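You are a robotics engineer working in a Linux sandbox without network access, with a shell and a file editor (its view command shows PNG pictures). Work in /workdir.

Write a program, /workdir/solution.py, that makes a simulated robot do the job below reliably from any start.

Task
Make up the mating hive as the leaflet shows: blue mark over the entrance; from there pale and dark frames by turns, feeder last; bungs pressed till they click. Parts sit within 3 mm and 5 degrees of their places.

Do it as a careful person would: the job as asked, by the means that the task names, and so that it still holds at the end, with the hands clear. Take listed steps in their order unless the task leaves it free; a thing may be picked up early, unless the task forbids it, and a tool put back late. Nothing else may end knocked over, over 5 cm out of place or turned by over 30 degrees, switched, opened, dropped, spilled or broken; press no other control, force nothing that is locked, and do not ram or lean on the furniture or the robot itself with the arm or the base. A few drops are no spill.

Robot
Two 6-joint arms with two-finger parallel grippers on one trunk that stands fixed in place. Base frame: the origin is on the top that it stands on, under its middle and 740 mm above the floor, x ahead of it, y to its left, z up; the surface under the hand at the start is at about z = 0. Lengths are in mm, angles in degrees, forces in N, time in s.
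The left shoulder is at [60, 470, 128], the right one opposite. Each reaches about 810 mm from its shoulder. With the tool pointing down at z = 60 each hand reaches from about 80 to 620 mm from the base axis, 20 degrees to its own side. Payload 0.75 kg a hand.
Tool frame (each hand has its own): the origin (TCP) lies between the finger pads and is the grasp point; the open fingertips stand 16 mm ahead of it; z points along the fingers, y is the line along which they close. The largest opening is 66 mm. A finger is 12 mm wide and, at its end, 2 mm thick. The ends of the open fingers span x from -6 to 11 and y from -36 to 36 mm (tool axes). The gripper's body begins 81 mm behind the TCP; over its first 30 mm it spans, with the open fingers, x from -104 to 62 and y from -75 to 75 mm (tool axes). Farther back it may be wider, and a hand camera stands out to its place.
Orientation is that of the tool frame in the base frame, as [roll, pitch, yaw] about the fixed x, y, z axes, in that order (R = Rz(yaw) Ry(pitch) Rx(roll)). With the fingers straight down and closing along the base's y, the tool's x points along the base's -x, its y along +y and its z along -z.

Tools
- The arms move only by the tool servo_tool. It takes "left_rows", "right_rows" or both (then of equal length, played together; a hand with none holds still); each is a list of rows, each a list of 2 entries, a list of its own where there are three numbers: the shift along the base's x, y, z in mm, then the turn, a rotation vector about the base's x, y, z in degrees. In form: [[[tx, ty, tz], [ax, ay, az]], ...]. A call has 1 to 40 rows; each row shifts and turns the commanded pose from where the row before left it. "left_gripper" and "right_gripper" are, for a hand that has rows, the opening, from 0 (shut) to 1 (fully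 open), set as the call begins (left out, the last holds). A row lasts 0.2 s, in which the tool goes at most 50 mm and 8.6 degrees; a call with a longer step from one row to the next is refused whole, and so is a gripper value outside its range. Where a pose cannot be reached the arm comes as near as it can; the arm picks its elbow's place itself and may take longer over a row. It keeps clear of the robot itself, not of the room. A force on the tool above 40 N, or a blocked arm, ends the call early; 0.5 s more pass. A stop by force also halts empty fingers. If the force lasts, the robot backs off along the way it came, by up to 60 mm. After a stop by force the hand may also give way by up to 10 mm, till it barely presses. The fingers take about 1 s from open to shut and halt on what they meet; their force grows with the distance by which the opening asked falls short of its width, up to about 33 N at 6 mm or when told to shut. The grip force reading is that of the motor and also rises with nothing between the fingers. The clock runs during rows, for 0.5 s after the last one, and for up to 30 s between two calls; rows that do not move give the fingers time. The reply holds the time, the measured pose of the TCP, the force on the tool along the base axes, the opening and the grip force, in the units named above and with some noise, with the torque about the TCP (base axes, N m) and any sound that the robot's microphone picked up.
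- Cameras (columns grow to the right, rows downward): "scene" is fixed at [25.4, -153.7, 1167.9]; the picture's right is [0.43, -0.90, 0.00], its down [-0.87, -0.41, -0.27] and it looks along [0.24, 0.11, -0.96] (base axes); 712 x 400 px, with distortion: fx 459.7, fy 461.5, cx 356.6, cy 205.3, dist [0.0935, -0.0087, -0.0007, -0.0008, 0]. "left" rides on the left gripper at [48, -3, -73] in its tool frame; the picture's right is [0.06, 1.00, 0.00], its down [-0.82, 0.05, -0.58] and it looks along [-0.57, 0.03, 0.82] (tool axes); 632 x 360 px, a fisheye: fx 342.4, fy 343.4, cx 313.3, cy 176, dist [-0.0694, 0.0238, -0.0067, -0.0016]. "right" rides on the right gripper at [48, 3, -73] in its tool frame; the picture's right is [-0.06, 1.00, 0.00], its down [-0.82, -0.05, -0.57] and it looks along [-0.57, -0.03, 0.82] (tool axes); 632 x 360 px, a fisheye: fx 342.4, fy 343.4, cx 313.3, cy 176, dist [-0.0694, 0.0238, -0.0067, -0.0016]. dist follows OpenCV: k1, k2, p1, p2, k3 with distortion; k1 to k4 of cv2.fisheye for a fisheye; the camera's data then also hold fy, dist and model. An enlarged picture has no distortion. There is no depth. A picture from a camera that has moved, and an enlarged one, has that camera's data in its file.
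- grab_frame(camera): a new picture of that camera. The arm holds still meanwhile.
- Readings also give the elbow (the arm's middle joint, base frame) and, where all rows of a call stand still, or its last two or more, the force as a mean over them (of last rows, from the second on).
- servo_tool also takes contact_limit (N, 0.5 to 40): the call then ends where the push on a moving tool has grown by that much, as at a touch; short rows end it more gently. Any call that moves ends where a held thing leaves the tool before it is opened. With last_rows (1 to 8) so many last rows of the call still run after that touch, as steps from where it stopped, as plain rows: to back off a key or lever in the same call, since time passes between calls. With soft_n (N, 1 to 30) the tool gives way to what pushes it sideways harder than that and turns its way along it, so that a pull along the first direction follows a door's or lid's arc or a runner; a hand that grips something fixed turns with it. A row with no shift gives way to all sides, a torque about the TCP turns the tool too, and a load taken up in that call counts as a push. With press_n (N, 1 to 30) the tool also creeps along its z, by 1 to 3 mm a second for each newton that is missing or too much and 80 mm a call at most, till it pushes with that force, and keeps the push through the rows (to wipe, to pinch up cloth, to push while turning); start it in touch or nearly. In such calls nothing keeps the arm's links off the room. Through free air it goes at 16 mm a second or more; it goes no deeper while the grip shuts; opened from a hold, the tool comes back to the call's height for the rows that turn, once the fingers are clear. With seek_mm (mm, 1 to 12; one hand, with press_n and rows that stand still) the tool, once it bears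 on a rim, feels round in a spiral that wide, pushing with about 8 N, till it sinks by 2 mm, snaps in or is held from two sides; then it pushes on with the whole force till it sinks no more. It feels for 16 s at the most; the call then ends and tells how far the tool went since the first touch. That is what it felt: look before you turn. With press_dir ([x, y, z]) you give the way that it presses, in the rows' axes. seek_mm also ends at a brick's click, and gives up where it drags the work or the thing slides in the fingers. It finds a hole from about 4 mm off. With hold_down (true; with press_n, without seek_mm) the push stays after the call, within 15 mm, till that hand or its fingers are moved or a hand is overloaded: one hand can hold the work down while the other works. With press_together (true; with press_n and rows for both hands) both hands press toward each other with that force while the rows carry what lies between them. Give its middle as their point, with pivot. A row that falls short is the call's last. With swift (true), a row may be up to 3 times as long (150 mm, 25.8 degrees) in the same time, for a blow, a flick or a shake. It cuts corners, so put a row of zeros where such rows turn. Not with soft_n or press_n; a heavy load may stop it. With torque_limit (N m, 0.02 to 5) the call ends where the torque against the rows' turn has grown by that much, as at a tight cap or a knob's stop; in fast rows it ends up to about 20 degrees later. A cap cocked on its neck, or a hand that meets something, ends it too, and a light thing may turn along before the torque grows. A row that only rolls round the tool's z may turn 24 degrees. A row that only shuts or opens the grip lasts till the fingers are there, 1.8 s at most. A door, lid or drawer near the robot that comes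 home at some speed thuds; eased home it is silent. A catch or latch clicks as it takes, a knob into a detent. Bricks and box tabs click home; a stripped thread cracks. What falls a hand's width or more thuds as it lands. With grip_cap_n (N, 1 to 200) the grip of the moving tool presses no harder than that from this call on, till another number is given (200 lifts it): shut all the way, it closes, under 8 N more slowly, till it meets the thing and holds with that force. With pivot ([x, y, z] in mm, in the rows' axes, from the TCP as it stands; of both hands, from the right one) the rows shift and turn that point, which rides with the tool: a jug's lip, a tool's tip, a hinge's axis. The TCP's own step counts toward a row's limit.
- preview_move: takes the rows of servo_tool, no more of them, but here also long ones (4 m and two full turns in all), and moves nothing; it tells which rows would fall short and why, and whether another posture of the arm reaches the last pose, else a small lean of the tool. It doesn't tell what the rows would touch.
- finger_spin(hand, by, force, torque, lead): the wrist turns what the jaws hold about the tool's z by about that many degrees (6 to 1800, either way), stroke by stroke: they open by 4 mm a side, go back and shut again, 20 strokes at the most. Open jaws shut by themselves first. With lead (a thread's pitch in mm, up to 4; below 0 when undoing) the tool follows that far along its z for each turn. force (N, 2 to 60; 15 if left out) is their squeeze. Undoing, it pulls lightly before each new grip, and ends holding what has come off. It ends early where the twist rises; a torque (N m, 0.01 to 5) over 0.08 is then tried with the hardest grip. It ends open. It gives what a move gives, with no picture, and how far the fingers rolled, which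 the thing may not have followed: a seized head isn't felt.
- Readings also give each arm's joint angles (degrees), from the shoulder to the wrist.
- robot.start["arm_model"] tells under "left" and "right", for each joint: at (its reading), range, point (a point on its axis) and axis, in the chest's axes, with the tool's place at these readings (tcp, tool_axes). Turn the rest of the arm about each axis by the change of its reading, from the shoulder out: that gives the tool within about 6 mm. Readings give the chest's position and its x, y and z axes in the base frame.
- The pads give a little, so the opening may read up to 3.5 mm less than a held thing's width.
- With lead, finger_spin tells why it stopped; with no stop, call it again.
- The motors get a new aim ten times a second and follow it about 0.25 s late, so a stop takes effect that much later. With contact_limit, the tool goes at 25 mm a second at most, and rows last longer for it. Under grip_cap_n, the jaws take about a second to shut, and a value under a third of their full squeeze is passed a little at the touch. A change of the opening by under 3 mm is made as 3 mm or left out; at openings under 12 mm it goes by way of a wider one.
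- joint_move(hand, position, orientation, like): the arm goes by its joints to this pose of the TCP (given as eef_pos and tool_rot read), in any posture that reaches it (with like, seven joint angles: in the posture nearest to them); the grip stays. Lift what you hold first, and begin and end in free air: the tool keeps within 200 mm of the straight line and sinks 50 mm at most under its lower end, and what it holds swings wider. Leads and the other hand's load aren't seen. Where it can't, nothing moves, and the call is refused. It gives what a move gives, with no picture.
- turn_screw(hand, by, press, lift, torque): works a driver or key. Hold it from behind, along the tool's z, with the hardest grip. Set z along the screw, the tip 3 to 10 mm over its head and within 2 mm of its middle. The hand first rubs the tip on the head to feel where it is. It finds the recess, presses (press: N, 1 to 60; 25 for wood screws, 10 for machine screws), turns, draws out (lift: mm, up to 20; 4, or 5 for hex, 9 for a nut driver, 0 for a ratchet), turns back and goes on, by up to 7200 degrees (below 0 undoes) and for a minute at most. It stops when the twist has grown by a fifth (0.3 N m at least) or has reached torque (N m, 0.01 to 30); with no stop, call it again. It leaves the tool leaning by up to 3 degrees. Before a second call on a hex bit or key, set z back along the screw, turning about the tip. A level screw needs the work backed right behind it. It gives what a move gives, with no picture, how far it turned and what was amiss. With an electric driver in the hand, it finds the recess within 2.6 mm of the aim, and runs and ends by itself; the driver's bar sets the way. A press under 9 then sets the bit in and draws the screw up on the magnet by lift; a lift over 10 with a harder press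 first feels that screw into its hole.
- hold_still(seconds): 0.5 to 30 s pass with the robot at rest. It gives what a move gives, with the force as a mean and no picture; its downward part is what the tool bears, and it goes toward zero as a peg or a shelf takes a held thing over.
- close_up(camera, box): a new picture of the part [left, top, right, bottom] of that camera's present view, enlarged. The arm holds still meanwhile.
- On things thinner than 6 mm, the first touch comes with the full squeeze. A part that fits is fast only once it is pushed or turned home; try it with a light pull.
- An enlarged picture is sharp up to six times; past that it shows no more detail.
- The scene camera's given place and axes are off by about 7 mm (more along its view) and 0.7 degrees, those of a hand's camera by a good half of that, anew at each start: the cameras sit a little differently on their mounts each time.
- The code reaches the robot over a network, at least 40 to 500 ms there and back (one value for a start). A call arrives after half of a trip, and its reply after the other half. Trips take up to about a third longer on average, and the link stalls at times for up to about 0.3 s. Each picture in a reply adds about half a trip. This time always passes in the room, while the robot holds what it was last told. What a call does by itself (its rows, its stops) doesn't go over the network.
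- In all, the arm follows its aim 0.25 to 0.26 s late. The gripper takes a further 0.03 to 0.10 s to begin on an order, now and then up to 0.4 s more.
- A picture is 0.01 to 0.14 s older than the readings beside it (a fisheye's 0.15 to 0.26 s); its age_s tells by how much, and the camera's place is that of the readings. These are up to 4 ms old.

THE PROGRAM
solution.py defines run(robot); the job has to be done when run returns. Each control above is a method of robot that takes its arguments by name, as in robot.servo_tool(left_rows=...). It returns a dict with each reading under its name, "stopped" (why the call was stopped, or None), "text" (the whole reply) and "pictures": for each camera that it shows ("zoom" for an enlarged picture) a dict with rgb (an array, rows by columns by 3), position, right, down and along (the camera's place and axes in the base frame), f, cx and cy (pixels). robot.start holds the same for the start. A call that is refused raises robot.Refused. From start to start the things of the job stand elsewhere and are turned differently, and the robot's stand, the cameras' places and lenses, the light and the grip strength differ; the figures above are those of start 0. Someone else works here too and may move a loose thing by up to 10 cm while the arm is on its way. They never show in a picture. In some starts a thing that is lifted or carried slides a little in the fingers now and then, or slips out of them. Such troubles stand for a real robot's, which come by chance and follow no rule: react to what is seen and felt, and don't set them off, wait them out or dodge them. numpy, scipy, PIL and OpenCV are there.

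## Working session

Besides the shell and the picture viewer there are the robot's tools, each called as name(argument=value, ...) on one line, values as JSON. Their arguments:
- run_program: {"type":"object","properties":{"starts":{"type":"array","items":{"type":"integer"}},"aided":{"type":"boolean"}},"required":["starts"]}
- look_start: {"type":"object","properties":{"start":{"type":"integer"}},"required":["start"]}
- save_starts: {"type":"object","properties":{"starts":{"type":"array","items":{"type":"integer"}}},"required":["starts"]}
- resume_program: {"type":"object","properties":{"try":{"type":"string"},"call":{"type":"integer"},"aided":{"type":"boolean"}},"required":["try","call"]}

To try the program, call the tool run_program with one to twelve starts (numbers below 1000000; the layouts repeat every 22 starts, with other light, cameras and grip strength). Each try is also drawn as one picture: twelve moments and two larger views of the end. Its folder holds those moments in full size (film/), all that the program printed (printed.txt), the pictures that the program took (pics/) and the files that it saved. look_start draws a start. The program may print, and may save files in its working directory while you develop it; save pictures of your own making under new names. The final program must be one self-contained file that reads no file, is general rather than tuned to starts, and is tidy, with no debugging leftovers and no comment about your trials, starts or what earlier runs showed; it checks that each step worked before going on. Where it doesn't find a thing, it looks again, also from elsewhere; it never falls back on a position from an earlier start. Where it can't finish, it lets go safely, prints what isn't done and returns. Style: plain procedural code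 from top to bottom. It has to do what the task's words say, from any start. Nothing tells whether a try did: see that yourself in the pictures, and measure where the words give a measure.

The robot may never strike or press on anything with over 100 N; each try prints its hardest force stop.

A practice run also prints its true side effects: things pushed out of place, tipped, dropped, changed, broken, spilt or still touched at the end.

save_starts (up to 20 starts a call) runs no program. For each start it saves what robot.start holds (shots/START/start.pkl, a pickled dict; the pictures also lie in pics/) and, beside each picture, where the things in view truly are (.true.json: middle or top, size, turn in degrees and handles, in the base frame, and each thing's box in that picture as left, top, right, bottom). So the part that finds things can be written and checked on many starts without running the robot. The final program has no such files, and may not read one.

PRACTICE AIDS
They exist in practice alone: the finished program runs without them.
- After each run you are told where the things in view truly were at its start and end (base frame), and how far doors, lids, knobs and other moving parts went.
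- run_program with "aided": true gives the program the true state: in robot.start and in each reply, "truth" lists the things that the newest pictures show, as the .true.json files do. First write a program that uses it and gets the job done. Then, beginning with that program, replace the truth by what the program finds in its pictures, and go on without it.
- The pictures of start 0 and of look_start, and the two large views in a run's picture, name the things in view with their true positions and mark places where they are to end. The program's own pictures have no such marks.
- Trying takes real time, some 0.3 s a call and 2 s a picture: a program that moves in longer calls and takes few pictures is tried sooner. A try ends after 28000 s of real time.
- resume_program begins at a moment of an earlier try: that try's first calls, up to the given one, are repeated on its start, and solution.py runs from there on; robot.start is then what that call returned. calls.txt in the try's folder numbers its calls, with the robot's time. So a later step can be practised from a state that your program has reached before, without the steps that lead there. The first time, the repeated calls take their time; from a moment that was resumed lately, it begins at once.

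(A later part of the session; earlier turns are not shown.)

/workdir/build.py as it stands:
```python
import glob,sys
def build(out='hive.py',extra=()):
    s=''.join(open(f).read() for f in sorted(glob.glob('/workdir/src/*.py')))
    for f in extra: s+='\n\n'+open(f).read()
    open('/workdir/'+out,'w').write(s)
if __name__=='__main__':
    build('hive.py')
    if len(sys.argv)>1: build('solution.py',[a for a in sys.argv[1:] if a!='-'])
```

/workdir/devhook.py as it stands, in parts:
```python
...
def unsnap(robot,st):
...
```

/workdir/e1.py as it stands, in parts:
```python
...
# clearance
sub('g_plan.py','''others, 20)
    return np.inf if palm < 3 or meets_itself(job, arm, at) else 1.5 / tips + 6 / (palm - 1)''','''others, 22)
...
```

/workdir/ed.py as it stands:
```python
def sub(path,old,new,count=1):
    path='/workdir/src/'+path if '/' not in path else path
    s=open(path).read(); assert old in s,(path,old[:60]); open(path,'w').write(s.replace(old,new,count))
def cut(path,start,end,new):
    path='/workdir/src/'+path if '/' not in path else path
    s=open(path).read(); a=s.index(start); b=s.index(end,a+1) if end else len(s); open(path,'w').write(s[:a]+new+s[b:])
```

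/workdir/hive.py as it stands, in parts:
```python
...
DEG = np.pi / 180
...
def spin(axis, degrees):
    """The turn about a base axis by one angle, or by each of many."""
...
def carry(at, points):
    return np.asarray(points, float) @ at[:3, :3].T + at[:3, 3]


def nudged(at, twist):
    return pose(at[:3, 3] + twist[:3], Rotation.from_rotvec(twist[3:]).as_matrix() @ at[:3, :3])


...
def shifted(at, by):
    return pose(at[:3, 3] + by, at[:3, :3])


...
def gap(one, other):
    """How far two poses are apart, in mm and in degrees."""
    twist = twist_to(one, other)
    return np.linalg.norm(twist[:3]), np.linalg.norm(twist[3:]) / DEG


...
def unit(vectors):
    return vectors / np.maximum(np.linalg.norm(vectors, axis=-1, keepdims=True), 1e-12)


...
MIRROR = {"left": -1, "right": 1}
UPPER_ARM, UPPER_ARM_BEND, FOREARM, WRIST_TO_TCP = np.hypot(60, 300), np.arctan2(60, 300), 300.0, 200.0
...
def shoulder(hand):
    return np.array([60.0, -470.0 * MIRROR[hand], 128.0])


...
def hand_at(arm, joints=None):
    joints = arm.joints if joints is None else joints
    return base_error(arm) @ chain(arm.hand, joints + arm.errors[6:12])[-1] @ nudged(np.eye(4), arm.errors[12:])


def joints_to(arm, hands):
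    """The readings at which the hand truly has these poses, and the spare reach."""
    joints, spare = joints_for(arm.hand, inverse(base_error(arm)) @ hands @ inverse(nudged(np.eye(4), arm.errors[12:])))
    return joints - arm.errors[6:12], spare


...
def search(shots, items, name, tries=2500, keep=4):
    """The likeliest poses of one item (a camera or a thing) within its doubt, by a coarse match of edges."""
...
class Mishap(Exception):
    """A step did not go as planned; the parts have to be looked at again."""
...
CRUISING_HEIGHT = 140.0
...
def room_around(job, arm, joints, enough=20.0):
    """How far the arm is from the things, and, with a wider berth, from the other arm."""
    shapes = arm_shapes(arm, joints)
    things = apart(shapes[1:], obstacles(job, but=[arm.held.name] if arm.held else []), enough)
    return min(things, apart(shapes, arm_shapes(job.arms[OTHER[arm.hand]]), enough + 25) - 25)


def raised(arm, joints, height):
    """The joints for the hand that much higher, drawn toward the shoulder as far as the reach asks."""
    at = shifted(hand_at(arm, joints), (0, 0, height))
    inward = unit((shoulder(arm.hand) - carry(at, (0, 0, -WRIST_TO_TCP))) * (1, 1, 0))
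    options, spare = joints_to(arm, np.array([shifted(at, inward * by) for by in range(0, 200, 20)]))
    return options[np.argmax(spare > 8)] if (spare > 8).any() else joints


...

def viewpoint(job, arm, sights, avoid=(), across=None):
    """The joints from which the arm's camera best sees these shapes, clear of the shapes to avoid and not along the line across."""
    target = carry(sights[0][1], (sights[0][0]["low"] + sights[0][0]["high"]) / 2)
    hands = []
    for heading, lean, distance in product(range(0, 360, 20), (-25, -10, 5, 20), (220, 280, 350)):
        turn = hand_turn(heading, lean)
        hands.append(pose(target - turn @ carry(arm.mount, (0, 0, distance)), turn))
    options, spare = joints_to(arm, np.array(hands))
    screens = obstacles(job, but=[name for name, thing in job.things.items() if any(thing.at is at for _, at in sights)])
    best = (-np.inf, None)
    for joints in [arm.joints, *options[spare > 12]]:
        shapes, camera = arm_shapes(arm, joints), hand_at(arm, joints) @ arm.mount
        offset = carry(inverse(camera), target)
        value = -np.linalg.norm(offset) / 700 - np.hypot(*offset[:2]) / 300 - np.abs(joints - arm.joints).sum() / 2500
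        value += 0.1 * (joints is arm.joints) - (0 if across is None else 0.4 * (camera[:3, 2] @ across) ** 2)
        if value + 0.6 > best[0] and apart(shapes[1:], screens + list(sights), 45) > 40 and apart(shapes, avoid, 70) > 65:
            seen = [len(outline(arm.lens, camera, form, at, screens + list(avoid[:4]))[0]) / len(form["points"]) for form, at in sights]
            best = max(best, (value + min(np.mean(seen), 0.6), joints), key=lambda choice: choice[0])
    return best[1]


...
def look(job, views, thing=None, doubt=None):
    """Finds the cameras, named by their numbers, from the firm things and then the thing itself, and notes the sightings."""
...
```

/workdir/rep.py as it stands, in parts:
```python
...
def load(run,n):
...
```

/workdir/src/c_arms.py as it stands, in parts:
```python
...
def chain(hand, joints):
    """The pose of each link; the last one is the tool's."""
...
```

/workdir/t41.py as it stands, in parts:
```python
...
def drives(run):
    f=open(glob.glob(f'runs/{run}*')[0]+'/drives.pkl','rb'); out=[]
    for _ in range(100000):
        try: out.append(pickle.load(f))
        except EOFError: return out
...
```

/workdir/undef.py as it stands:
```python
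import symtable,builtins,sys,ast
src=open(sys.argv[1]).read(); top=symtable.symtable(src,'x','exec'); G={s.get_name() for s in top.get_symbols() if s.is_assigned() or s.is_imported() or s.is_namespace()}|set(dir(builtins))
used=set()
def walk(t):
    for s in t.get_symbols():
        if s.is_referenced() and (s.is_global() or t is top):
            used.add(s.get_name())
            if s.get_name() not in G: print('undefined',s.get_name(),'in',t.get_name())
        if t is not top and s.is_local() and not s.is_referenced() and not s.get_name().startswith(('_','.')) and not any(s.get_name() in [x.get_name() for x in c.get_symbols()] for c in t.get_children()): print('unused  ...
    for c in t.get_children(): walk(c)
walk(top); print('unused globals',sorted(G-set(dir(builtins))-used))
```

run_program(starts=[60,49,23,31])

```text
start 60: the program ran to its end; ended at 943 s after 505 calls; force stops 0; side effects: none; picture: runs/035_start60/film.png
truly, at the start (base frame, mm): entrance block middle [250.0, 125.0, 16.0], turned -90.0 degrees; hive body middle [405.0, 125.0, 59.0], turned -90.0 degrees; pale wax frame middle [417.0, -225.0, 56.0], turned -90.0 degrees; dark comb frame middle [249.0, -225.0, 56.0], turned -90.0 degrees; pale wax frame middle [291.0, -225.0, 56.0], turned -90.0 degrees; dark comb frame middle [333.0, -225.0, 56.0], turned -90.0 degrees; pale wax frame middle [501.0, -225.0, 56.0], turned -90.0 degrees; dark comb frame middle [459.0, -225.0, 56.0], turned -90.0 degrees; frame feeder middle [375.0, -225.0, 56.0], turned -90.0 degrees; hive inner cover middle [420.0, 354.0, 27.0], turned -71.0 degrees; hive roof middle [378.0, -437.0, 32.0], turned -172.0 degrees; feed bung middle [210.0, 401.0, 12.0], turned -88.0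 degrees; queen cell bung middle [222.0, 278.0, 20.0], turned -77.0 degrees; hive floor middle [374.0, -50.0, 28.0], turned -90.0 degrees; hive work board middle [375.0, -50.0, 40.0], turned -90.0 degrees; hive leaflet middle [665.0, -49.0, 133.0], turned -88.0 degrees
truly, at the end (base frame, mm): entrance block middle [293.0, -49.0, 28.0], turned 90.0 degrees; hive body middle [390.0, -50.0, 86.0], turned -90.0 degrees; hive inner cover middle [390.0, -50.0, 147.0], turned -90.0 degrees; hive roof middle [390.0, -50.0, 167.0], turned 90.0 degrees; feed bung middle [452.0, -51.0, 148.0], turned 91.0 degrees
calls 505 secs 995 entrance block x2; yellow bung x2; red bung x2

start 49: the program ran to its end; ended at 1075 s after 576 calls; force stops 0; side effects: none; picture: runs/035_start49/film.png
truly, at the start (base frame, mm): entrance block middle [235.0, 180.0, 16.0], turned 118.0 degrees; hive body middle [405.0, 125.0, 59.0], turned -90.0 degrees; pale wax frame middle [417.0, -225.0, 56.0], turned -90.0 degrees; dark comb frame middle [249.0, -225.0, 56.0], turned -90.0 degrees; pale wax frame middle [291.0, -225.0, 56.0], turned -90.0 degrees; dark comb frame middle [333.0, -225.0, 56.0], turned -90.0 degrees; pale wax frame middle [501.0, -225.0, 56.0], turned -90.0 degrees; dark comb frame middle [459.0, -225.0, 56.0], turned -90.0 degrees; frame feeder middle [375.0, -225.0, 56.0], turned -90.0 degrees; hive inner cover middle [446.0, 335.0, 27.0], turned 159.0 degrees; hive roof middle [503.0, -419.0, 32.0], turned -66.0 degrees; feed bung middle [187.0, 329.0, 16.0], turned 91.0 degrees; queen cell bung middle [245.0, 425.0, 11.0], turned -152.0 degrees; hive floor middle [374.0, -50.0, 28.0], turned -90.0 degrees; hive work board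 middle [375.0, -50.0, 40.0], turned -90.0 degrees; hive leaflet middle [675.0, -14.0, 133.0], turned -88.0 degrees
truly, at the end (base frame, mm): entrance block middle [294.0, -50.0, 28.0], turned -90.0 degrees; hive body middle [390.0, -50.0, 86.0], turned -90.0 degrees; hive inner cover middle [391.0, -51.0, 147.0], turned -90.0 degrees; hive roof middle [390.0, -50.0, 167.0], turned -91.0 degrees; feed bung middle [452.0, -51.0, 148.0], turned -21.0 degrees
calls 576 secs 1134 entrance block: the left hand is held up; entrance block x2; yellow bung x2; red bung x3

start 23: the program ran to its end; ended at 1810 s after 976 calls; force stops 0; side effects: none; picture: runs/035_start23/film.png
truly, at the start (base frame, mm): entrance block middle [221.0, 139.0, 15.0], turned -151.0 degrees; hive body middle [405.0, 125.0, 59.0], turned -90.0 degrees; pale wax frame middle [417.0, -225.0, 56.0], turned -90.0 degrees; dark comb frame middle [249.0, -225.0, 56.0], turned -90.0 degrees; pale wax frame middle [291.0, -225.0, 56.0], turned -90.0 degrees; dark comb frame middle [333.0, -225.0, 56.0], turned -90.0 degrees; pale wax frame middle [501.0, -225.0, 56.0], turned -90.0 degrees; dark comb frame middle [459.0, -225.0, 56.0], turned -90.0 degrees; frame feeder middle [375.0, -225.0, 56.0], turned -90.0 degrees; hive inner cover middle [476.0, 323.0, 23.0], turned -159.0 degrees; hive roof middle [405.0, -405.0, 32.0], turned -90.0 degrees; feed bung middle [264.0, 319.0, 20.0], turned -38.0 degrees; queen cell bung middle [170.0, 266.0, 11.0], turned -70.0 degrees; hive floor middle [374.0, -50.0, 28.0], turned -90.0 degrees; hive work board middle [375.0, -50.0, 40.0], turned -90.0 degrees; hive leaflet middle [652.0, -78.0, 133.0], turned -89.0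 degrees
truly, at the end (base frame, mm): entrance block middle [294.0, -50.0, 28.0], turned 90.0 degrees; hive body middle [391.0, -49.0, 86.0], turned -90.0 degrees; hive inner cover middle [391.0, -49.0, 147.0], turned -90.0 degrees; hive roof middle [531.0, -346.0, 72.0], turned 5.0 degrees; feed bung middle [453.0, -50.0, 147.0], turned 22.0 degrees; queen cell bung middle [351.0, -49.0, 148.0], turned 15.0 degrees
Not done: roof (can't find the roof).
calls 976 secs 1843 yellow bung x3; red bung x2; roof: the right arm was stopped; roof: can't find the roof; roof: can't find the roof; roof: can't find the roof; roof: can't find the roof

start 31: the program ran to its end; ended at 1149 s after 596 calls; force stops 0; side effects: none; picture: runs/035_start31/film.png
truly, at the start (base frame, mm): entrance block middle [283.0, 126.0, 16.0], turned -91.0 degrees; hive body middle [405.0, 125.0, 59.0], turned -90.0 degrees; pale wax frame middle [417.0, -225.0, 56.0], turned -90.0 degrees; dark comb frame middle [249.0, -225.0, 56.0], turned -90.0 degrees; pale wax frame middle [291.0, -225.0, 56.0], turned -90.0 degrees; dark comb frame middle [333.0, -225.0, 56.0], turned -90.0 degrees; pale wax frame middle [501.0, -225.0, 56.0], turned -90.0 degrees; dark comb frame middle [459.0, -225.0, 56.0], turned -90.0 degrees; frame feeder middle [375.0, -225.0, 56.0], turned -90.0 degrees; hive inner cover middle [471.0, 361.0, 23.0], turned 121.0 degrees; hive roof middle [477.0, -390.0, 32.0], turned 85.0 degrees; feed bung middle [265.0, 283.0, 20.0], turned 74.0 degrees; queen cell bung middle [201.0, 409.0, 11.0], turned 118.0 degrees; hive floor middle [374.0, -50.0, 28.0], turned -90.0 degrees; hive work board middle [375.0, -50.0, 40.0], turned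 -90.0 degrees; hive leaflet middle [668.0, -72.0, 133.0], turned -91.0 degrees
truly, at the end (base frame, mm): entrance block middle [292.0, -49.0, 28.0], turned -90.0 degrees; hive body middle [389.0, -50.0, 86.0], turned -90.0 degrees; hive inner cover middle [388.0, -49.0, 147.0], turned -90.0 degrees; hive roof middle [389.0, -49.0, 167.0], turned 90.0 degrees; feed bung middle [450.0, -49.0, 148.0], turned -15.0 degrees; queen cell bung middle [348.0, -49.0, 147.0], turned -59.0 degrees
calls 596 secs 1176 entrance block: the left arm was stopped; entrance block x3; yellow bung x2; red bung x2
```

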